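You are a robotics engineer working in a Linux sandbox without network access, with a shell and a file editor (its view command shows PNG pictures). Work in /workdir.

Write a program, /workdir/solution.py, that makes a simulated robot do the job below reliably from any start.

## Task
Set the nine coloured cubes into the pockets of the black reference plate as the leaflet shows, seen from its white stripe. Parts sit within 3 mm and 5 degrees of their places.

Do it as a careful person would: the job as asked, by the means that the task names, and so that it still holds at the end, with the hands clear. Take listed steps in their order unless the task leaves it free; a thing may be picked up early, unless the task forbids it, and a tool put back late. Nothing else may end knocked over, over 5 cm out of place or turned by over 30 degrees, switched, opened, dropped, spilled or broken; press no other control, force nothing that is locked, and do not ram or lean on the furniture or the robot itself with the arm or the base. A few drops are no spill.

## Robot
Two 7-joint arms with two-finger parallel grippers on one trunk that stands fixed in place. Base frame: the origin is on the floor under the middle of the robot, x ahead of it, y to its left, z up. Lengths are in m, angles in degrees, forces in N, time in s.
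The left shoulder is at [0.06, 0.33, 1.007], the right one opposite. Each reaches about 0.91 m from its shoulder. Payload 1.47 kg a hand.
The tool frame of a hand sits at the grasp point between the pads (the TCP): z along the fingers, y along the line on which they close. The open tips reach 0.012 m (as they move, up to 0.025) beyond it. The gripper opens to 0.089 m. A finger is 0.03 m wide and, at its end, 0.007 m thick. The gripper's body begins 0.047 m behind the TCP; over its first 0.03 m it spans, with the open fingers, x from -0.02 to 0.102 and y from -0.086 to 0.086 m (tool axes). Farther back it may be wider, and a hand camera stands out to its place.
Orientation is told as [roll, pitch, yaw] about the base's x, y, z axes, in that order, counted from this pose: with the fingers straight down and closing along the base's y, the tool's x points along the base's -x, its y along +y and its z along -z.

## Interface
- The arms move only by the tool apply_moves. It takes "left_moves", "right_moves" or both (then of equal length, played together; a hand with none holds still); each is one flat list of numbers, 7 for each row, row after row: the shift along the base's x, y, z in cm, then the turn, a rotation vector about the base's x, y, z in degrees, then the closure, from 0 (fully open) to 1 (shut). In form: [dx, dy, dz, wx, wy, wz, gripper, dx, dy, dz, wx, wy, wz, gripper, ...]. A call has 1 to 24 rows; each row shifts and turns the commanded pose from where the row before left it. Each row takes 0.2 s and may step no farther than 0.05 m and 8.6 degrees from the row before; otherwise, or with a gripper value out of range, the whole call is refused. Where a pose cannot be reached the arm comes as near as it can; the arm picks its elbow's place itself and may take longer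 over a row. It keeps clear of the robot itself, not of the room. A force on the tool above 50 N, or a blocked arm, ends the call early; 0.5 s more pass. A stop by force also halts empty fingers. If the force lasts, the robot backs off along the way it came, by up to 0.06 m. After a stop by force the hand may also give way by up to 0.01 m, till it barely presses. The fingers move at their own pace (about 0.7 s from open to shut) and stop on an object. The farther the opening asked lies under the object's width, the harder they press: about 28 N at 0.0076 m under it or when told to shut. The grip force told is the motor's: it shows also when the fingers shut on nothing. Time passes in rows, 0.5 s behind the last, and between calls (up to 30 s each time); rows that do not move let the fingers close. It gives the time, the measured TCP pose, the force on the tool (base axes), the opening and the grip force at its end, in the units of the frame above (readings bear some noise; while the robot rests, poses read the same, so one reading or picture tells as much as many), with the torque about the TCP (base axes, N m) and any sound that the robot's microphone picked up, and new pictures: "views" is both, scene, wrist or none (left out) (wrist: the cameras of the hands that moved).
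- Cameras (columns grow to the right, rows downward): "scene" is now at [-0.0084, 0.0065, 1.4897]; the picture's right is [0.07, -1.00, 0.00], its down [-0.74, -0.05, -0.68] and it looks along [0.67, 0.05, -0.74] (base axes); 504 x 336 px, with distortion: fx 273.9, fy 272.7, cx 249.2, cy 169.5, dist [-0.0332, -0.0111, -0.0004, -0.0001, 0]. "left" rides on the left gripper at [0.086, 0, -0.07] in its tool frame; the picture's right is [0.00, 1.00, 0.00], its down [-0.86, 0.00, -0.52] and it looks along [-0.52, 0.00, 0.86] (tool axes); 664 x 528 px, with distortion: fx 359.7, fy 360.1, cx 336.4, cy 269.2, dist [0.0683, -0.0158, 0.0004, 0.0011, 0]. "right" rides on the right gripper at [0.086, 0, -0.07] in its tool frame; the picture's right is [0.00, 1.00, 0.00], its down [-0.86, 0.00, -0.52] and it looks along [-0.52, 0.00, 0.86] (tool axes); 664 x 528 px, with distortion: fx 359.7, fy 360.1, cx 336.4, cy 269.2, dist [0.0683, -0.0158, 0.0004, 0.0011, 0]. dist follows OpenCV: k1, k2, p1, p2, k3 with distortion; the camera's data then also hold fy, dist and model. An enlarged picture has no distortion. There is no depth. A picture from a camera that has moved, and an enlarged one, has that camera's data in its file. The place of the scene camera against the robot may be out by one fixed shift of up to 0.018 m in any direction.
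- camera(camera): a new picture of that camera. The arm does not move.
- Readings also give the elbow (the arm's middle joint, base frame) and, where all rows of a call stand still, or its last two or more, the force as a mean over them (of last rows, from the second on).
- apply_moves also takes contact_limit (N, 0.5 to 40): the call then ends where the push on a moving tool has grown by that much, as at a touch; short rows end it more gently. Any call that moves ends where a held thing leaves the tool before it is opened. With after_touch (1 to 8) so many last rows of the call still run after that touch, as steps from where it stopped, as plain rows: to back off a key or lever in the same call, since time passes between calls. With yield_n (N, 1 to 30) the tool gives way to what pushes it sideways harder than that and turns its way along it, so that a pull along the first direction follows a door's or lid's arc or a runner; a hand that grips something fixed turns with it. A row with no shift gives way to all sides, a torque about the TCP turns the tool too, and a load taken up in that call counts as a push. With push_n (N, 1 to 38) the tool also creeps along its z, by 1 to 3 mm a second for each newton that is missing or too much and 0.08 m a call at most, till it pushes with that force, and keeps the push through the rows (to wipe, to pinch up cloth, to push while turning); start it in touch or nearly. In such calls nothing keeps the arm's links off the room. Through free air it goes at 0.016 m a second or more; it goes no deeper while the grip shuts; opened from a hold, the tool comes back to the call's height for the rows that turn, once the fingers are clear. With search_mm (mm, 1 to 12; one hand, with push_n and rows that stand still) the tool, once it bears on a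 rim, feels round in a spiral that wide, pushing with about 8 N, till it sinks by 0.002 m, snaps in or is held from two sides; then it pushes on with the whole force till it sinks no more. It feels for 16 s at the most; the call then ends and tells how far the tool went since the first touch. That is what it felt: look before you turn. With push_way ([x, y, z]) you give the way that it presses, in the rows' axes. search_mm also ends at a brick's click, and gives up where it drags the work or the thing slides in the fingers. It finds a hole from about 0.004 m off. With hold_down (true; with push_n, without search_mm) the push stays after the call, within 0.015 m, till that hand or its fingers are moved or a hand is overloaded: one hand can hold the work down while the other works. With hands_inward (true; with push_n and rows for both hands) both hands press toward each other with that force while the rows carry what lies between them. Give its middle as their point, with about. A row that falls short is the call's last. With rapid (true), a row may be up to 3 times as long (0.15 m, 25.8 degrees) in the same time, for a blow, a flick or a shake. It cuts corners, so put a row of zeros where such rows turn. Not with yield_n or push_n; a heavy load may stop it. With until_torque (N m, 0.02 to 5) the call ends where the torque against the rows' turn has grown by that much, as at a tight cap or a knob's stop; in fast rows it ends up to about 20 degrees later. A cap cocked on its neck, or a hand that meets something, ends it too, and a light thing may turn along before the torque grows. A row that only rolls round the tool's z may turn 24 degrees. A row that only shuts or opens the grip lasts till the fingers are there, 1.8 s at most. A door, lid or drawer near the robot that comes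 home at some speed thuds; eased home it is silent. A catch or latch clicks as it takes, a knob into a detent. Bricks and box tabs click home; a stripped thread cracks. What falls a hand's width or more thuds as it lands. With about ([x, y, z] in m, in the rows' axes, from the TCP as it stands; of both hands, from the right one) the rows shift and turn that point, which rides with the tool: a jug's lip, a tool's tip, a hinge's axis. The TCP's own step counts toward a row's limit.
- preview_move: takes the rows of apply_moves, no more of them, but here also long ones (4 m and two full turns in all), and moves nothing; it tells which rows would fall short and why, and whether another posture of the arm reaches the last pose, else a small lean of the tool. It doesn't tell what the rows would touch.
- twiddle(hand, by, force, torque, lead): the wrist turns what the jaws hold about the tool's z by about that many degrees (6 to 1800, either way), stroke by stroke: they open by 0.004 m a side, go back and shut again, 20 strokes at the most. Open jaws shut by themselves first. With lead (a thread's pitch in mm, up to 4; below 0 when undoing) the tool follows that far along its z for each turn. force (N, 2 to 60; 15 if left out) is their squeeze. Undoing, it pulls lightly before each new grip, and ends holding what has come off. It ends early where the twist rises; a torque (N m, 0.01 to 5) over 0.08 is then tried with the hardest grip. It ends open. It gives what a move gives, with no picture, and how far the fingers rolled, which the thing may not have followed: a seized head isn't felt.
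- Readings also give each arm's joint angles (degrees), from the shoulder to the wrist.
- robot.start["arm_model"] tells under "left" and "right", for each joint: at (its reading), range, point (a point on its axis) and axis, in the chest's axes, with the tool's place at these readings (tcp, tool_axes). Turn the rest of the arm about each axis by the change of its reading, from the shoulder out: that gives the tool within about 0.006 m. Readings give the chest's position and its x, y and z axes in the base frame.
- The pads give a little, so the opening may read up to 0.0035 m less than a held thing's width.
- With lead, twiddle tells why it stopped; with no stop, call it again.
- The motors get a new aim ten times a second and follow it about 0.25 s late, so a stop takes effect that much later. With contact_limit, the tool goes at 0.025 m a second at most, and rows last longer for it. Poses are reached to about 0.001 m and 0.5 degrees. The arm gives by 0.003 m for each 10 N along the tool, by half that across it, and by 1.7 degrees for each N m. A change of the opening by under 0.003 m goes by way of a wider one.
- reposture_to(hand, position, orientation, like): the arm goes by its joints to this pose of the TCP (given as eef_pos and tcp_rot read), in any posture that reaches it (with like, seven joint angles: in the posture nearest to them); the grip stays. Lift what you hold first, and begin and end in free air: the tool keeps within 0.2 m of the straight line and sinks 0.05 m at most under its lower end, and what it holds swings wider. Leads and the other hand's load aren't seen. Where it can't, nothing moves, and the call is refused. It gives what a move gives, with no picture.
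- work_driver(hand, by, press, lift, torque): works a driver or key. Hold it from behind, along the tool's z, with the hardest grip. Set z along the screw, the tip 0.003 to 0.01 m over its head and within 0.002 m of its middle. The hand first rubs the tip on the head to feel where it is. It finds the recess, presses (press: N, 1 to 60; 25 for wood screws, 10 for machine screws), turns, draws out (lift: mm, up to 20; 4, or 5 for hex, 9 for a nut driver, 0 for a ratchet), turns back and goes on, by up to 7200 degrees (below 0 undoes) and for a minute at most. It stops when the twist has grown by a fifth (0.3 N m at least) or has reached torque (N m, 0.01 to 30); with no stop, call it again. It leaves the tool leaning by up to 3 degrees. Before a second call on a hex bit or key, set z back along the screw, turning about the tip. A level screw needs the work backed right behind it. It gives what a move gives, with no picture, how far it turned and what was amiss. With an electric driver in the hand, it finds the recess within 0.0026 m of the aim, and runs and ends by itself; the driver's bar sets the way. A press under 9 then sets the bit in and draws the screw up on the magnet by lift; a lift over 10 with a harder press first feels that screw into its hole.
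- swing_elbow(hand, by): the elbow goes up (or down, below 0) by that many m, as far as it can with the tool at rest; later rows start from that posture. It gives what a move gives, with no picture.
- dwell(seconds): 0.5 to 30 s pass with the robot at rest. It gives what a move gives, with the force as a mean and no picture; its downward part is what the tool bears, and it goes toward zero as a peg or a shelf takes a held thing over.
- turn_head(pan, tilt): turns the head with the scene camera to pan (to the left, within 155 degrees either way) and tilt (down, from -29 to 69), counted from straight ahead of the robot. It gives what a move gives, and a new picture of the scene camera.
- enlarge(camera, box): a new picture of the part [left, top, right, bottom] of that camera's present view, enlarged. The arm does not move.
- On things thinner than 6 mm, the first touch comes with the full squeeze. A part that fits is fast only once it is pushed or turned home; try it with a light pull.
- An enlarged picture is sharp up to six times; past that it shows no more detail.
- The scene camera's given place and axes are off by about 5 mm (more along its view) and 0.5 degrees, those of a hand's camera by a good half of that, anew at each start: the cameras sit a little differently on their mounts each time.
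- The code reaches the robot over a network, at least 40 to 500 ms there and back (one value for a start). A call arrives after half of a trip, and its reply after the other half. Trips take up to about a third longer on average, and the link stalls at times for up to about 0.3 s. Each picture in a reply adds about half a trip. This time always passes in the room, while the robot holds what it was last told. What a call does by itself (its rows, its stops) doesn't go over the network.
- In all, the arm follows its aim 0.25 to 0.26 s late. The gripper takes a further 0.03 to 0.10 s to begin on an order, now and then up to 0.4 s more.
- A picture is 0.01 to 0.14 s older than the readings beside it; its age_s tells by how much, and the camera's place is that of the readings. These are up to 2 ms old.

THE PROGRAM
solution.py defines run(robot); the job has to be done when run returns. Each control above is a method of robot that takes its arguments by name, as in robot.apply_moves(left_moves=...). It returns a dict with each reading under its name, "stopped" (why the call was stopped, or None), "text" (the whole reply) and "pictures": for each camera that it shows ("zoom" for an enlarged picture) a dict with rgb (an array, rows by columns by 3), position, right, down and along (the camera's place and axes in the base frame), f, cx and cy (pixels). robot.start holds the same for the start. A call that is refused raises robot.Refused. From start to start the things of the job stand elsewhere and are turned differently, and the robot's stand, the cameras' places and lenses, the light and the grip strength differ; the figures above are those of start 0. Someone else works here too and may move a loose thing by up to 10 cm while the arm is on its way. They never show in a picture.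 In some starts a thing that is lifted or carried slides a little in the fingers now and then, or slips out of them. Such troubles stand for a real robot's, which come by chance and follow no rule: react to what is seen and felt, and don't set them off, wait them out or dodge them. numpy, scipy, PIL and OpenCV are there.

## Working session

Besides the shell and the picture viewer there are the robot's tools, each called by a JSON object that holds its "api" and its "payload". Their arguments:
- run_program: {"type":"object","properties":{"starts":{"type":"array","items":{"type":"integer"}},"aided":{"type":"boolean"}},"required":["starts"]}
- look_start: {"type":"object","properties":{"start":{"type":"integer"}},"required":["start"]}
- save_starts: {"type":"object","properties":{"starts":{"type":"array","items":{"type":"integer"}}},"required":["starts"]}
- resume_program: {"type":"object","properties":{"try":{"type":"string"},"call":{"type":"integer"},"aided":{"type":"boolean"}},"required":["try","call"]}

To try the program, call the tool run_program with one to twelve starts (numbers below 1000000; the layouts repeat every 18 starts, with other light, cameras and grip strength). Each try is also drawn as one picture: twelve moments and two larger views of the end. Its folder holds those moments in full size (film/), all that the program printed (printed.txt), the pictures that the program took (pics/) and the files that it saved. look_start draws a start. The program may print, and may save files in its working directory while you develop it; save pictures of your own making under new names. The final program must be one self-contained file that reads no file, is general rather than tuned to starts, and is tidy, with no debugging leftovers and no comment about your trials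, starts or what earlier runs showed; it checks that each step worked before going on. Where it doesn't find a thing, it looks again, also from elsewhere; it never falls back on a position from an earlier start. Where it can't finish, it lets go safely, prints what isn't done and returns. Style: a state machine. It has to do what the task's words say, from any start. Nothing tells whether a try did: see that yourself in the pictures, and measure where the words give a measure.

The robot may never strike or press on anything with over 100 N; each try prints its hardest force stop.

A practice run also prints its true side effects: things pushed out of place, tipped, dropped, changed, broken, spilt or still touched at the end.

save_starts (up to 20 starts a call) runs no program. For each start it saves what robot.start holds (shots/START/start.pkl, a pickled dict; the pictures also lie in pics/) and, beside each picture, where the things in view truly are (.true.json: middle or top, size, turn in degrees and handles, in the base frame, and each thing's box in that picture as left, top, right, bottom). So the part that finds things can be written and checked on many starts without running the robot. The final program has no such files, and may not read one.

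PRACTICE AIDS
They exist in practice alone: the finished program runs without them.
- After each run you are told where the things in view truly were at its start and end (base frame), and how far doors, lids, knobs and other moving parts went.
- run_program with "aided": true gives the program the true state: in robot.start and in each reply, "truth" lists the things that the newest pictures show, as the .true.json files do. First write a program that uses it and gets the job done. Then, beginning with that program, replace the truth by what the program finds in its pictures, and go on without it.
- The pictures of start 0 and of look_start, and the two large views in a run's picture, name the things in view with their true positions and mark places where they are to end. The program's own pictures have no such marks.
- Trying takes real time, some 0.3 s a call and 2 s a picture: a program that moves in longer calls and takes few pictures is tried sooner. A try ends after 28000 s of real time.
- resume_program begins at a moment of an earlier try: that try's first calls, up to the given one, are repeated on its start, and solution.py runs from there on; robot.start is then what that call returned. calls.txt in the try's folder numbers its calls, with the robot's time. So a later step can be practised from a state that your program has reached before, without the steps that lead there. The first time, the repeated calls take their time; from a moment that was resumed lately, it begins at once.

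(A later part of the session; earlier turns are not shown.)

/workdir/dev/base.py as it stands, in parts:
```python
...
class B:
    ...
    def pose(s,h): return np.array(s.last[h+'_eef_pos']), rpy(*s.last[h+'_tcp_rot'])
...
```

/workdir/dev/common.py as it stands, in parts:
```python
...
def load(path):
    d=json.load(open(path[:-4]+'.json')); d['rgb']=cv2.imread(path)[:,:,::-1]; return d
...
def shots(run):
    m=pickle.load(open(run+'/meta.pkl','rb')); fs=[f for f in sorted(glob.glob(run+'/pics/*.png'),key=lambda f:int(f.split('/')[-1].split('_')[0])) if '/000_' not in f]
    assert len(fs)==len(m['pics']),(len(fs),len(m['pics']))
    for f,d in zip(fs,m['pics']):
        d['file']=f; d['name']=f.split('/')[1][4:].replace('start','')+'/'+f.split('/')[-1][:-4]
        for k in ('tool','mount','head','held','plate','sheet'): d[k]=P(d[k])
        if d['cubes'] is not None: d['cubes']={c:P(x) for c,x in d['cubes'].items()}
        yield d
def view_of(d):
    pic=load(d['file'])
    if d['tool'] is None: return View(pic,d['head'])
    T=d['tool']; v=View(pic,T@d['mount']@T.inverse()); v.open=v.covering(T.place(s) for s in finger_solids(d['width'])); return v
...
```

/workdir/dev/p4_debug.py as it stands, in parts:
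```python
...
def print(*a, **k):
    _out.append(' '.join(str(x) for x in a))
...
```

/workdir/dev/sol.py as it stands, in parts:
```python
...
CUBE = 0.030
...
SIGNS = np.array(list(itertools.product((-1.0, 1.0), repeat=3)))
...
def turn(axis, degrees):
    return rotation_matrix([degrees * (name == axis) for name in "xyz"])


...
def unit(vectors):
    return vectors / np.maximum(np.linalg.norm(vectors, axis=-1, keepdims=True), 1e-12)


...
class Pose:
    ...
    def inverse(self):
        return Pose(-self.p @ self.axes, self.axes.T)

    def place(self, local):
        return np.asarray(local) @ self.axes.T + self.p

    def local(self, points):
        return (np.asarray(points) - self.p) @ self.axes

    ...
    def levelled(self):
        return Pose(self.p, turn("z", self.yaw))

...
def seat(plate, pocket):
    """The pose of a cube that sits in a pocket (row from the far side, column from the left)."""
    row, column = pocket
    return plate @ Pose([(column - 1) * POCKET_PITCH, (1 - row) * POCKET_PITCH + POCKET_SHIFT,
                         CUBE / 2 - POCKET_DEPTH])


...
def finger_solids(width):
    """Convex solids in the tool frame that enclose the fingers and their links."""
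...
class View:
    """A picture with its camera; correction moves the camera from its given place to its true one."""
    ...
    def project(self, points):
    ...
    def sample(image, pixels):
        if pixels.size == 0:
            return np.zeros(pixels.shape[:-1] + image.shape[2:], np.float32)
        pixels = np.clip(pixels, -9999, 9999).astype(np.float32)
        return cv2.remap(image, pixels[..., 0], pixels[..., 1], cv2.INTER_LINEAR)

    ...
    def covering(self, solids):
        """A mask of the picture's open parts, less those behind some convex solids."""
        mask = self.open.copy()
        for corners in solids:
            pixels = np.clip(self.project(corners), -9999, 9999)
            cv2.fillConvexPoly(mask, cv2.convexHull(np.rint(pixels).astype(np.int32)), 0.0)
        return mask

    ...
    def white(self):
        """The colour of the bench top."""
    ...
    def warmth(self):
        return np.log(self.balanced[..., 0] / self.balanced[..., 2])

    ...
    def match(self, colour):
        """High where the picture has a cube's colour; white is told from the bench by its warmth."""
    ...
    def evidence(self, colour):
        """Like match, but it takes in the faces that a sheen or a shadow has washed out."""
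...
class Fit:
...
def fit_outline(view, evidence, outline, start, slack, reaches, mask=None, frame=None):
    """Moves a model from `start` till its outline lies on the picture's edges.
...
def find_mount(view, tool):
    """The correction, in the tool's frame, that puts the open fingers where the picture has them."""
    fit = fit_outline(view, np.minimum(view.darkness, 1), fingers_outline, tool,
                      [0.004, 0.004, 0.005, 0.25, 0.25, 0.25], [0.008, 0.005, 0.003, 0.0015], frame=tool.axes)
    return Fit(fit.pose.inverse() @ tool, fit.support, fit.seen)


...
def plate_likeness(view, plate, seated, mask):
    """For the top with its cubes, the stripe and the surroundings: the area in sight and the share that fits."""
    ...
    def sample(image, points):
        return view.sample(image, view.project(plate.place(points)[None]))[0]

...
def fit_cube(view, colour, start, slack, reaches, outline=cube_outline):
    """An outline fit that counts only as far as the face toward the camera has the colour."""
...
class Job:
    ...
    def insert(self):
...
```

```bash
cd /workdir && cat dev/p2_plan.py
```

```text
# ----------------------------------------------------------------- the robot

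FULL_OPENING = 0.0888
FINGERS_DOWN = np.diag([-1.0, 1.0, -1.0])
ELBOW_UP = [-40, -29, 0, 119, 0, 90, -170]
FLANGE, WRIST_OFFSET, WRIST_REACH = 0.247, 0.076, 0.649
MOST_ROWS = 24


def tool_pose(point, yaw, lean):
    """Fingers down; a lean takes the wrist back over the hand's camera."""
    return Pose(point, turn("z", yaw) @ turn("y", -lean) @ FINGERS_DOWN)


def lean_of(tool):
    ahead, _, up = tool.axes[:, 2] @ turn("z", tool.yaw)
    return np.degrees(np.arctan2(ahead, -up))


def between(start, end, step, angle=7.0):
    """The poses on the way from one tool pose to another, with a gentle start and stop."""
    first, last = (np.array([*tool.p, tool.yaw, lean_of(tool)]) for tool in (start, end))
    change = last - first
    count = int(np.ceil(max(np.linalg.norm(change[:3]) / step, np.linalg.norm(change[3:]) / angle)))
    stops = [first + change * (k + 0.5) / count for k in range(count if count > 1 else 0)]
    return [tool_pose(stop[:3], *stop[3:]) for stop in stops] + [end]


@lru_cache(maxsize=None)
def hand_points(opening):
    """Points on the fingers, the knuckles, the camera and the wrist, in the tool's frame."""
    tip = fingertip(opening)
    profile = [(0.0, 0.0), (0.009, 0.0), (0.009, 0.009), (0.013, 0.018), (0.015, 0.028), (0.021, 0.038),
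               (0.044, 0.075)]
    fingers = [(x, side * (opening / 2 + out), tip - back)
               for x in np.linspace(-0.014, 0.014, 9) for side in (-1, 1) for out, back in profile]
    camera = list(itertools.product((0.07, 0.102), (-0.025, 0.0, 0.025), (-0.047, -0.09)))
    wrist = [(0.05 * np.cos(a), 0.05 * np.sin(a), z)
             for a in np.radians(range(0, 360, 30)) for z in (-0.08, -0.14, -0.22)]
    return np.array(fingers + camera + wrist)


class Arm:
    """One arm: its latest readings, the pose it was last told, and its camera."""

    def __init__(self, robot, name):
        self.robot, self.name = robot, name
        self.side = 1 if name == "left" else -1
        self.shoulder = np.array(robot.start["chest position"]) + (0.06, 0.33 * self.side, 0.0)
        self.rest = tool_pose(self.shoulder + (0.24, 0.22 * self.side, 0.093), 50 * self.side, 0)
        self.mount = Pose()
        self.closure = 0.0
        self.resting = False
        self.read(robot.start)

    def read(self, reply):
        roll, pitch, yaw = reply[f"{self.name}_tcp_rot"]
        axes = turn("z", yaw) @ turn("y", pitch) @ turn("x", roll) @ FINGERS_DOWN
        self.tool = self.aim = Pose(reply[f"{self.name}_eef_pos"], axes)
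        self.width = reply[f"{self.name}_width"]

    @property
    def holds_cube(self):
        return self.closure == 1 and abs(self.width - CUBE) < 0.0045

    def bearing(self, point):
        return np.degrees(np.arctan2(point[1] - self.shoulder[1], point[0] - self.shoulder[0]))

    def twist(self, tool):
        """How far the last joint is turned from its stop, with the elbow upright."""
        return self.side * (tool.yaw - self.bearing(tool.p))

    def spare_reach(self, tool):
        along = tool.axes[:, 2]
        to_flange = tool.p - FLANGE * along - self.shoulder
        return WRIST_REACH - np.linalg.norm(to_flange - WRIST_OFFSET * unit(to_flange - (to_flange @ along) * along))

    def rows(self, poses):
        steps = [(*(b.p - a.p) * 100, *rotation_vector(b.axes @ a.axes.T), self.closure)
                 for a, b in zip([self.aim] + poses, poses)]
        return {f"{self.name}_moves": [float(number) for row in steps for number in row]}

    def play(self, poses, **options):
        """Runs through poses; tells whether the arm got to the last one."""
        self.resting = False
        for first in range(0, len(poses), MOST_ROWS):
            part = poses[first:first + MOST_ROWS]
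            reply = self.robot.apply_moves(**self.rows(part), views="none", **options)
            self.read(reply)
            if reply["stopped"]:
                return False
            if not any("out of reach" in key for key in reply):
                self.aim = part[-1]
            elif not self.is_at(part[-1]):
                return False
        if not self.is_at(self.aim):
            aim = self.aim
            self.read(self.robot.dwell(seconds=1.0))
            self.aim = aim
        return self.is_at(poses[-1])

    def is_at(self, pose):
        return np.linalg.norm(self.tool.p - pose.p) < 0.009 and angle_between(self.tool, pose) < 3

    def move(self, *targets, step=0.04, **options):
        poses = [pose for a, b in zip((self.aim,) + targets, targets) for pose in between(a, b, step)]
        return self.play(poses + poses[-1:], **options)

    def steer(self, target, **options):
        """A short move that also makes up for what the arm now stands off its aim."""
        return self.move(Pose(self.aim.p + target.p - self.tool.p, target.axes @ self.tool.axes.T @ self.aim.axes),
                         **options)

    def can_reach(self, *targets):
        poses = [pose for a, b in zip((self.aim,) + targets, targets) for pose in between(a, b, 0.25, 50)]
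        return not any("fall short" in key for key in self.robot.preview_move(**self.rows(poses)))

    def set_opening(self, opening):
        closure = float(np.clip(1 - opening / FULL_OPENING, 0, 1))
        if closure != self.closure:
            self.closure = closure
            self.play([self.aim])

    def press_down(self, force, **options):
        rows = self.rows([self.aim] * 8)
        self.read(self.robot.apply_moves(**rows, views="none", push_n=force, push_way=[0, 0, -1], **options))

    def take_rest_posture(self):
        try:
            self.read(self.robot.reposture_to(hand=self.name, position=self.rest.p.tolist(),
                                              orientation=[0, 0, float(self.rest.yaw)], like=ELBOW_UP))
        except self.robot.Refused as refusal:
            print(f"The {self.name} arm keeps its posture: {refusal}")
        self.resting = self.is_at(self.rest)

    def picture(self):
        return self.robot.camera(camera=self.name)["pictures"][self.name]

    def look(self):
        view = View(self.picture(), self.tool @ self.mount @ self.tool.inverse())
        view.open = view.covering(self.tool.place(solid) for solid in finger_solids(self.width))
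        return view


class Head:
    def __init__(self, robot):
        self.robot = robot
        self.correction = Pose()
        self.direction = self.picture = None

    def face(self, direction):
        if direction != self.direction:
            self.direction = direction
            self.picture = self.robot.turn_head(pan=direction[0], tilt=direction[1])["pictures"]["scene"]
        return View(self.picture, self.correction)

    def zoom(self, points):
        """A new, enlarged view that takes in some points; None if they lie outside the picture."""
        whole = View(self.picture, self.correction)
        pixels = whole.project(points)
        low, high = (np.clip(np.rint(end), 0, whole.size) for end in (pixels.min(axis=0), pixels.max(axis=0)))
        if (high - low).min() < 24:
            return None
        reply = self.robot.enlarge(camera="scene", box=[int(end) for end in (*low, *high)])
        return View(reply["pictures"]["zoom"], self.correction)

    def zoom_around(self, point, radius):
        return self.zoom(point + SIGNS * (radius, radius, 0.02))


# ------------------------------------------------------------------ planning

GRIP_DEPTH = 0.014                  # of the fingertips under the cube's top
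RELEASE_OPENING = 0.037
HEADROOM = 0.022                    # under a carried cube
LEANS = (0, 7, 14, 20)


@dataclass(frozen=True)
class Grip:
    lean: float
    offset: float = 0.0
    opening: float = 0.046

    @cached_property
    def held(self):
        """The cube in the tool's frame."""
        axes = turn("y", self.lean)
        tips = (self.offset, 0.0, GRIP_DEPTH - CUBE / 2 - 0.012 * np.sin(np.radians(self.lean)))
        return Pose((0.0, 0.0, fingertip(CUBE)) - axes @ tips, axes)

    @property
    def cost(self):
        return (self.lean / 13) ** 2 + 200 * abs(self.offset) + 100 * (Grip.opening - self.opening)


GRIPS = [Grip(*choice) for choice in itertools.product(LEANS, (0.0, -0.005, 0.005), (0.046, 0.038))]


@dataclass
class Way:
    cost: float
    tool: Pose


@dataclass
class Errand:
    """One trip of a cube: into its pocket, or else to a free spot."""
    colour: str
    arm: Arm
    grip: Grip
    pick: Pose
    drop: Pose
    spot: Pose = None
    cost: float = 0.0


def shortfall(value, wanted, scale):
    return (max(0.0, wanted - value) / scale) ** 2


def cheapest(choices):
    return min((choice for choice in choices if choice.cost < np.inf), key=lambda choice: choice.cost, default=None)


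class World:
    """What is known of the bench, and the errands that it allows."""

    def __init__(self, arms, sheet, pattern):
        self.arms, self.sheet = arms, sheet
        self.pockets = {colour: pocket for pocket, colour in pattern.items()}
        self.bench = sheet.p[2]
        self.plate = None
        self.cubes, self.seated = {}, set()
        self.ground = []            # points that are known to lie on the bench
        self.spots = []             # flat places, with the room round each
        self.troubles = []          # tool poses that did not work, with what that counts against them

    def place_of(self, colour):
        return seat(self.plate, self.pockets[colour])

    @property
    def filled(self):
        return {colour: self.pockets[colour] for colour in self.seated}

    def set_plate(self, plate):
        self.plate = plate.levelled()
        self.cubes.update({colour: self.place_of(colour) for colour in self.seated})

    def above(self, tool):
        """The pose over another at which a held cube passes over all the others."""
        top = max([self.bench + CUBE] + [cube_corners(cube)[:, 2].max() for cube in self.cubes.values()])
        return tool.raised(max(0.0, top + HEADROOM + CUBE / 2 + Grip(0).held.p[2] - tool.p[2]))

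    def wall_clearance(self, points):
        """From the leaflet, and from the equipment that stands in line with its foot."""
        behind, beside = beyond_foot(self.sheet, points)
        lean = np.radians(SHEET_LEAN)
        over_sheet = (points[:, 2] - self.bench) * np.sin(lean) - behind * np.cos(lean)
        return np.maximum(-behind, np.minimum(over_sheet, -beside)).min()

    def clearance(self, points, colour):
        """From the plate and from the cubes of other colours."""
        boxes = [(self.plate.raised(-PLATE_HEIGHT / 2), (*PLATE_HALF, PLATE_HEIGHT / 2))]
        boxes += [(cube, CUBE / 2) for name, cube in self.cubes.items()
                  if name != colour and level_distance(cube.p, points[0]) < 0.16]
        return min(box_distance(pose, half, points).min() for pose, half in boxes)

    def strain(self, arm, tool, opening, colour):
        """What speaks against taking the hand down to a pose; infinite where it cannot be done."""
        twist = arm.twist(tool)
        spare = arm.spare_reach(tool.raised(self.bench + 0.102 - tool.p[2]))
        if not -20 < twist < 150 or abs(tool.yaw) > 140 or spare < 0.002:
            return np.inf
        points = tool.place(hand_points(opening))
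        wall, room = self.wall_clearance(points), self.clearance(points, colour)
        if wall < 0.0 or room < 0.001:
            return np.inf
        trouble = sum(cost for other, pose, cost in self.troubles
                      if other is arm and level_distance(pose.p, tool.p) < 0.015
                      and abs(pose.yaw - tool.yaw) < 12 and abs(lean_of(pose) - lean_of(tool)) < 4)
        return (trouble + shortfall(twist, 10, 12) + shortfall(spare, 0.025, 0.012) + shortfall(wall, 0.03, 0.012)
                + shortfall(room, 0.006, 0.0025) + (tool.yaw / 110) ** 2)

    def way(self, arm, colour, cube, held, opening, turn_cost=0.0):
        """The best of the tool poses that have a cube, standing where `cube` does, held as `held`."""
        spins = (0, 180) if cube.tilt > 8 else (0, 90, 180, 270)
        tools = (tool_pose(cube.p, cube.yaw + spin, 0) @ held.inverse() for spin in spins)
        return cheapest(Way(self.strain(arm, tool, opening, colour) + turn_cost * abs(tool.yaw - arm.tool.yaw), tool)
                        for tool in tools)

    def is_free(self, colour, point, room):
        return all(level_distance(cube.p, point) > room for name, cube in self.cubes.items() if name != colour)

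    def way_to_pocket(self, arm, colour, held, turn_cost=0.0):
        place = self.place_of(colour)
        if not self.is_free(colour, place.p, 0.038):
            return None
        return self.way(arm, colour, place, held, RELEASE_OPENING, turn_cost)

    def picks(self, colour):
        """Errands that are planned as far as the grasp."""
        ways = ((arm, grip, self.way(arm, colour, self.cubes[colour], grip.held, grip.opening))
                for arm in self.arms for grip in GRIPS)
        return [Errand(colour, arm, grip, way.tool, None, cost=way.cost + grip.cost) for arm, grip, way in ways if way]

    def to_pocket(self, picks):
        ways = ((pick, self.way_to_pocket(pick.arm, pick.colour, pick.grip.held)) for pick in picks)
        return cheapest(replace(pick, drop=way.tool, cost=pick.cost + way.cost) for pick, way in ways if way)

    def free_spots(self, colour):
        """Flat places on the bench that leave room for a cube and the fingers round it."""
        hull = cv2.convexHull(np.array([point[:2] for point in self.ground], np.float32))
        chosen = []
        for point, room in sorted(self.spots, key=lambda spot: -spot[1]):
            if (cv2.pointPolygonTest(hull, (float(point[0]), float(point[1])), True) > -0.005
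                    and beyond_foot(self.sheet, point)[0] < -0.05 and beyond_plate(self.plate, point) > 0.04
                    and self.is_free(colour, point, 0.056)
                    and all(level_distance(point, other) > 0.015 for other, _ in chosen)):
                chosen.append((point, room))
        return chosen

    def to_spot(self, picks, onward):
        """The best errand to a free spot; with onward, one from which the cube can go on to its pocket."""
        picks = [cheapest(pick for pick in picks if (pick.arm, pick.grip.lean) == key)
                 for key in dict.fromkeys((pick.arm, pick.grip.lean) for pick in picks)]
        if not picks:
            return None
        colour = picks[0].colour
        sequels = [(arm, Grip(lean), self.way_to_pocket(arm, colour, Grip(lean).held))
                   for arm in self.arms for lean in LEANS]
        front = min(point[0] for point in self.ground)
        errands = []
        for (point, room), yaw in itertools.product(self.free_spots(colour), range(0, 90, 15)):
            spot = Pose((*point[:2], self.bench + CUBE / 2 + TRAY_FLOOR / 2), turn("z", yaw))
            later = 0.0
            if onward:
                ways = ((self.way(arm, colour, spot, grip.held, grip.opening), grip.cost + end.cost)
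                        for arm, grip, end in sequels if end)
                later = min((way.cost + cost for way, cost in ways if way), default=np.inf)
            for pick in picks if later < np.inf else ():
                way = self.way(pick.arm, colour, spot, pick.grip.held, RELEASE_OPENING)
                if way:
                    cost = (pick.cost + way.cost + later + shortfall(room, 0.032, 0.005)
                            + shortfall(point[0] - front, 0.05, 0.03) + 3 * level_distance(point, pick.pick.p))
                    errands.append(replace(pick, drop=way.tool, spot=spot, cost=cost))
        return cheapest(errands)

    def errand_for(self, colour):
        """Straight into the pocket if that is easy, or else by way of a free spot."""
        picks = self.picks(colour)
        direct = self.to_pocket(picks) if self.cubes[colour].tilt < 8 else None
        if direct and direct.cost < 8:
            return direct
        relay = self.to_spot(picks, onward=True)
        return direct if direct and (relay is None or direct.cost < relay.cost + 4) else relay

    def errand_making_room(self, colour):
        """Takes away a cube that is in the way of this one's."""
        ends = np.array([self.cubes[colour].p, self.place_of(colour).p])
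        others = sorted(set(self.cubes) - self.seated - {colour},
                        key=lambda name: level_distance(ends, self.cubes[name].p).min())
        helpful = [name for name in others if self.without(name).errand_for(colour)]
        near = [name for name in others if level_distance(ends, self.cubes[name].p).min() < 0.06]
        for name in helpful + near:
            elsewhere = copy.copy(self)
            elsewhere.spots = [spot for spot in self.spots if level_distance(spot[0], self.cubes[name].p) > 0.05]
            errand = elsewhere.to_spot(self.picks(name), onward=False)
            if errand:
                return errand
        return None

    def without(self, colour):
        other = copy.copy(self)
        other.cubes = {name: cube for name, cube in self.cubes.items() if name != colour}
        other.spots = self.spots + [(self.cubes[colour].p, CUBE)]
        return other

    def route(self, start, end, opening):
        """Waypoints that keep the hand off the leaflet and the equipment on its way."""
        away = -self.sheet.levelled().axes[:, 1]
        at_ends = min(self.wall_clearance(tool.place(hand_points(opening))) for tool in (start, end))
        for back in (0.0, 0.03, 0.06, 0.09):
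            a, b = start.shifted(away * back), end.shifted(away * back)
            on_way = min(self.wall_clearance(tool.place(hand_points(opening))) for tool in between(a, b, 0.02))
            if on_way > min(0.02, at_ends - 0.002):
                break
        return [a, b, end] if back else [end]
```

```bash
cd /workdir && cat > dev/t31.py <<'EOF'
import sys, json; sys.path.insert(0,'dev')
import numpy as np, cv2, sol
from sol import *
run='runs/019_start82/pics/'
def pic(n):
    d=json.load(open(run+n+'.json')); d['rgb']=cv2.imread(run+n+'.png')[...,::-1]; return d
def tool_of(p):
    v=View(p,Pose()); cam=Pose([0.086,0,-0.07],np.array([[0,1,0],[-0.86,0,-0.52],[-0.52,0,0.86]]).T/np.array([1,np.hypot(.86,.52),np.hypot(.86,.52)]))
    return v.pose@cam.inverse()
p=pic('008_right'); t=tool_of(p); m=find_mount(View(p,Pose()),t); print('mount',m.support,m.pose.p*1000)
plate=Pose([0.648,0.076,0.868],turn('z',-88))
for n,w in (('073_right',0.037),('068_right',0.029)):
    p=pic(n); t=tool_of(p); v=View(p,t@m.pose@t.inverse()); v.open=v.covering(t.place(s) for s in finger_solids(w))
    seated={'purple':(0,2)}; loose=[seat(plate,(0,1))]
    mask=v.covering(c.place(SIGNS*(CUBE/2+0.002)) for c in loose)
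    for reach in (0.003,0.009):
        fit=fit_outline(v,v.darkness,partial(plate_outline,seated.values()),plate,[reach,reach,0.0005,.2,.2,300*reach],[reach,reach/2,.002],mask)
        print(n,reach,'support %.2f seen %.2f'%(fit.support,fit.seen),np.round(fit.pose.p*1000,1),round(fit.pose.yaw,1),plate_likeness(v,fit.pose,seated,mask))
    if n.startswith('073'):
        pl=fit.pose.levelled(); place=seat(pl,(0,1))
        f=fit_cube(v,'white',place,[0.002,0.002,0.001,1,1,2],[0.003],seated_outline); print('cube',f.support,f.seen,(f.pose.p-place.p)*1000,f.pose.tilt)
        f=fit_outline(v,v.evidence('white'),seated_outline,place,[0.002,0.002,0.001,1,1,2],[0.003]); print('outline only',f.support)
        print('white',v.white)
        im=np.hstack([p['rgb'][...,::-1],np.dstack([np.uint8(np.clip(v.evidence('white')*180,0,255))]*3)]); cv2.imwrite('dev/tmp_b.png',im)
EOF
python dev/t31.py
```

```text
mount 1.0 [-1.4129055  -1.85113483  3.18645039]
073_right 0.003 support 1.00 seen 0.43 [647.7  75.6 868.2] -88.2 (array([0.012042, 0.      , 0.003726]), array([0.99703264, 1.        , 1.        ]))
073_right 0.009 support 1.00 seen 0.43 [647.8  75.6 868.2] -88.2 (array([0.012042, 0.      , 0.003726]), array([0.99703264, 1.        , 1.        ]))
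cube 0.7009780406951904 1.0 [ 0.05176105 -0.55863062 -0.13349933] 0.16812011287243842
outline only 1.0
white [148.45004 174.06169 177.21733]
068_right 0.003 support 1.00 seen 0.37 [647.6  75.5 868.2] -88.2 (array([0.013284, 0.      , 0.002799]), array([0.98990579, 1.        , 0.85358255]))
068_right 0.009 support 1.00 seen 0.37 [647.6  75.5 868.2] -88.2 (array([0.013284, 0.      , 0.002799]), array([0.98990579, 1.        , 0.85046729]))
```

```bash
cd /workdir && cat dev/common.py | head -70; sed -n 1,40p dev/t27.py
```

```text
import sys,pickle,time; sys.path.insert(0,'dev')
from p1_vision import *
np.set_printoptions(precision=1,suppress=True,linewidth=200)
def tool(d,h): return Pose(d[h+'_eef_pos'],Rotation.from_euler('xyz',d[h+'_tcp_rot'],degrees=True).as_matrix()@np.diag([-1.,1,-1]))
def truth(d):
    out={}
    for t in d['truth']:
        n=t['name']
        if n=='reference plate': out['plate']=Pose(np.array(t['centre'])+[0,0,.009],turn('z',t['yaw']))
        elif n.endswith('cube') or n.split()[0] in COLOURS: out[n.split()[0]]=Pose(t['centre'],turn('z',t['yaw']))
    return out
def truth(d):
    T=d['truth']
    pl=[Pose(np.array(t['centre'])+[0,0,.009],turn('z',t['yaw'])) for t in T if t['name']=='reference plate']
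    return (pl[0] if pl else None),[Pose(t['centre'],turn('z',t['yaw'])) for t in T if t['name']=='reference cube']
def handview(d,h,mount=Pose()):
    T=tool(d,h); v=View(d['pictures'][h],T@mount@T.inverse())
    v.open=v.covering(T.place(s) for s in finger_solids(d[h+'_width'])); v.open[-12:]=0
    return v
def draw(v,pose,outline,evidence,size=300,r=0.035,mask=None):
    c=v.project(pose.p); k=size/(2*r/v.pixel_size(pose.p))
    M=np.array([[k,0,size/2-k*c[0]],[0,k,size/2-k*c[1]]])
    im=cv2.warpAffine(np.clip(v.rgb,0,255).astype(np.uint8)[:,:,::-1].copy(),M,(size,size),flags=cv2.INTER_CUBIC)
    ev=cv2.cvtColor(cv2.warpAffine(np.clip(evidence*180,0,255).astype(np.uint8),M,(size,size)),cv2.COLOR_GRAY2BGR)
    s=outline(pose.local(v.pose.p)); P=pose.place(s[:,:3]); A=s[:,3:6]@pose.axes.T
    tol=max(0.9*v.pixel_size(pose.p),0.0005)
    off,found,vis=edge_offsets(v,np.ones_like(v.open) if outline is held_outline else evidence,v.open if mask is None else mask,P,A,s[:,6]==1,2.5*tol,True,1.0)
    for p,o,f,w in zip(v.project(P),off,found,vis):
        q=M@np.r_[p,1]; col=(128,128,128) if not w else (0,0,255) if not f else (0,255,0) if abs(o)<tol else (0,200,255)
        for t in (im,ev): cv2.circle(t,(int(round(q[0])),int(round(q[1]))),1,col,-1)
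    return np.vstack([im,ev])
def sheet_of(ims,cols,path='dev/t.png'):
    ims=list(ims)
    while len(ims)%cols: ims.append(np.zeros_like(ims[0]))
    cv2.imwrite(path,np.vstack([np.hstack(ims[i:i+cols]) for i in range(0,len(ims),cols)]))
import json,re,glob
CAM=Pose([0.086,0,-0.07],np.array([[0,1,0],[-0.856,0,-0.517],[-0.517,0,0.856]]).T)
def load(path):
    d=json.load(open(path[:-4]+'.json')); d['rgb']=cv2.imread(path)[:,:,::-1]; return d
def mounts(run):
    l=[x for x in open(run+'/printed.txt') if 'mount' in x][0]
    out={}
    for n,p,r in re.findall(r'(\w+) mount p \[(.*?)\] r \[(.*?)\]',l):
        out[n]=Pose(np.array(p.split(),float)/1000,rotation_matrix(np.array(r.split(),float)))
    return out
def runview(run,name,width=0.030):
    d=load(f'{run}/pics/{name}.png'); h=name.split('_')[1]
    T=View(d,Pose()).pose@CAM.inverse()
    v=View(d,T@mounts(run)[h]@T.inverse()); v.open=v.covering(T.place(s) for s in finger_solids(width))
    return v,T
def P(a): return None if a is None else Pose(*a)
def shots(run):
    m=pickle.load(open(run+'/meta.pkl','rb')); fs=[f for f in sorted(glob.glob(run+'/pics/*.png'),key=lambda f:int(f.split('/')[-1].split('_')[0])) if '/000_' not in f]
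    assert len(fs)==len(m['pics']),(len(fs),len(m['pics']))
    for f,d in zip(fs,m['pics']):
        d['file']=f; d['name']=f.split('/')[1][4:].replace('start','')+'/'+f.split('/')[-1][:-4]
        for k in ('tool','mount','head','held','plate','sheet'): d[k]=P(d[k])
        if d['cubes'] is not None: d['cubes']={c:P(x) for c,x in d['cubes'].items()}
        yield d
def view_of(d):
    pic=load(d['file'])
    if d['tool'] is None: return View(pic,d['head'])
    T=d['tool']; v=View(pic,T@d['mount']@T.inverse()); v.open=v.covering(T.place(s) for s in finger_solids(d['width'])); return v
def true_plate(run):
    m=pickle.load(open(run+'/meta.pkl','rb'))
    return [(d['call'],truth(d)[0]) for d in m['pics'] if d['truth'] and truth(d)[0] is not None]
def true_held(d):
    _,cs=truth(d); t=min(cs,key=lambda c:np.linalg.norm(c.p-d['tool'].p))
    return d['tool']@Pose(d['tool'].local(t.p),turn('y',d['lean']))
def find_cubes(v,colours,bench,sheet,plate,slack,thorough=(),expected={}):
from common import *
np.set_printoptions(precision=2)
R=[];names=[]
for run in sys.argv[1:]:
    for d in shots(run):
        if d['tool'] is None or not d['truth'] or d['state'] not in ('release','inspect','approach'): continue
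        pl,cs=truth(d)
        if pl is None: continue
        T=[t for t in d['truth'] if t['name']=='reference cube']
        cols=d['seated'] if d['state']=='inspect' else [d['colour']]
        v=None
        for c in cols:
            if not T: continue
            pk=seat(pl,d['pockets'][c]); t=min(T,key=lambda t:np.linalg.norm(np.array(t['centre'])-pk.p)); e=np.array(t['centre'])-pk.p
            if np.linalg.norm(e)>0.015: continue
            if v is None:
                v=view_of(d); plate=track_plate(v,d['plate'],{k:d['pockets'][k] for k in d['seated']},[x for k,x in d['cubes'].items() if k not in d['seated']])
            if plate is None: print('no plate',d['name']); break
            place=seat(plate.levelled(),d['pockets'][c]); f=fit_cube(v,c,place,[0.002,0.002,0.001,1,1,2],[0.003],seated_outline)
            dd=(f.pose.p-place.p)*1000
            R.append([abs(e[2])<0.0015,d['state']=='inspect',f.support,f.seen,np.linalg.norm(dd),abs(dd[2]),f.pose.tilt]); names.append((d['name'],c))
R=np.array(R,float)
for nm,sel in (('release',(R[:,0]==1)&(R[:,1]==0)),('inspect',(R[:,0]==1)&(R[:,1]==1))):
    print(nm,sel.sum(),'support',np.percentile(R[sel,2],[0,1,3,10,50]),'seen',np.percentile(R[sel,3],[0,1,3]),'dev',np.percentile(R[sel,4],[50,97,99,100]),'dz',np.percentile(R[sel,5],[50,97,99,100]),'tilt',np.percentile(R[sel,6],[50,97,99,100]))
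for r,n in zip(R,names):
    if (r[0]==0 and r[2]>0.45) or (r[0]==1 and (r[2]<0.85 or r[4]>2)): print(n,r)
```

```bash
cd /workdir && cat > dev/t32.py <<'EOF'
from common import *
np.set_printoptions(precision=2)
rows=[]
for run in sys.argv[1:]:
    try: S=list(shots(run))
    except Exception as e: continue
    for d in S:
        if d['tool'] is None or d['cubes'] is None or 'white' not in d['cubes']: continue
        if not (d['state']=='inspect' or (d['state'] in('release','approach') and d['colour']=='white')): continue
        v=view_of(d); c=d['cubes']['white']
        T=[np.array(t['centre']) for t in d['truth'] if t['name']=='reference cube'] if d['truth'] else []
        if not T: continue
        t=min(T,key=lambda p:np.linalg.norm(p-c.p))
        if np.linalg.norm(t-c.p)>0.01: continue
        pose=Pose(t,c.axes); facing=unit(pose.local(v.pose.p))
        spread=np.array(list(itertools.product((-0.008,0,0.008),(-0.008,0,0.008),(0,0.008))))
        px=v.project(pose.place(spread+facing*0.008)[None]); w=v.sample(v.open,px)
        if w.sum()<9: continue
        pur=np.sum(v.sample(v.match('white'),px)*w)/w.sum(); warm=np.sum(v.sample(v.warmth.astype(np.float32),px)*w)/w.sum()
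        rows.append((pur,warm,v.white[2]/v.white[0],d['state'],d['name']))
for st in ('approach','release','inspect'):
    r=[x for x in rows if x[3]==st]; print(st,len(r),'purity',np.percentile([x[0] for x in r],[0,3,10,25,50]))
for x in sorted(rows)[:10]: print('%.2f warm %.2f B/R %.2f %s %s'%x, ' others of this camera', np.array([y[2] for y in rows if y[4].split('/')[0]==x[4].split('/')[0] and y[4].split('_')[-1]==x[4].split('_')[-1]]))
EOF
python dev/t32.py runs/013_* runs/014_* runs/015_* runs/017_* runs/018_*
```

```text
approach 68 purity [0.8  0.89 0.95 0.99 1.05]
release 44 purity [0.92 0.92 0.95 1.   1.05]
inspect 72 purity [0.85 0.98 1.01 1.05 1.09]
0.80 warm 0.07 B/R 1.32 approach 57/092_left  others of this camera [1.37 1.32 1.37 1.37]
0.85 warm 0.08 B/R 1.34 inspect 68/270_left  others of this camera [1.36 1.37 1.38 1.34]
0.88 warm 0.09 B/R 1.24 approach 61/108_right  others of this camera [1.24]
0.89 warm 0.09 B/R 1.29 approach 74/058_left  others of this camera [1.29 1.31 1.33 1.31]
0.89 warm 0.09 B/R 1.29 approach 43/052_right  others of this camera [1.29]
0.91 warm 0.09 B/R 1.31 approach 79/059_right  others of this camera [1.31]
0.92 warm 0.09 B/R 1.37 release 68/075_left  others of this camera [1.36 1.37 1.38 1.34]
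0.92 warm 0.09 B/R 1.36 release 48/073_right  others of this camera [1.37 1.36]
0.92 warm 0.09 B/R 1.28 release 73/071_left  others of this camera [1.32 1.28 1.32 1.31]
0.93 warm 0.09 B/R 1.30 approach 56/056_left  others of this camera [1.3  1.33 1.32]
```

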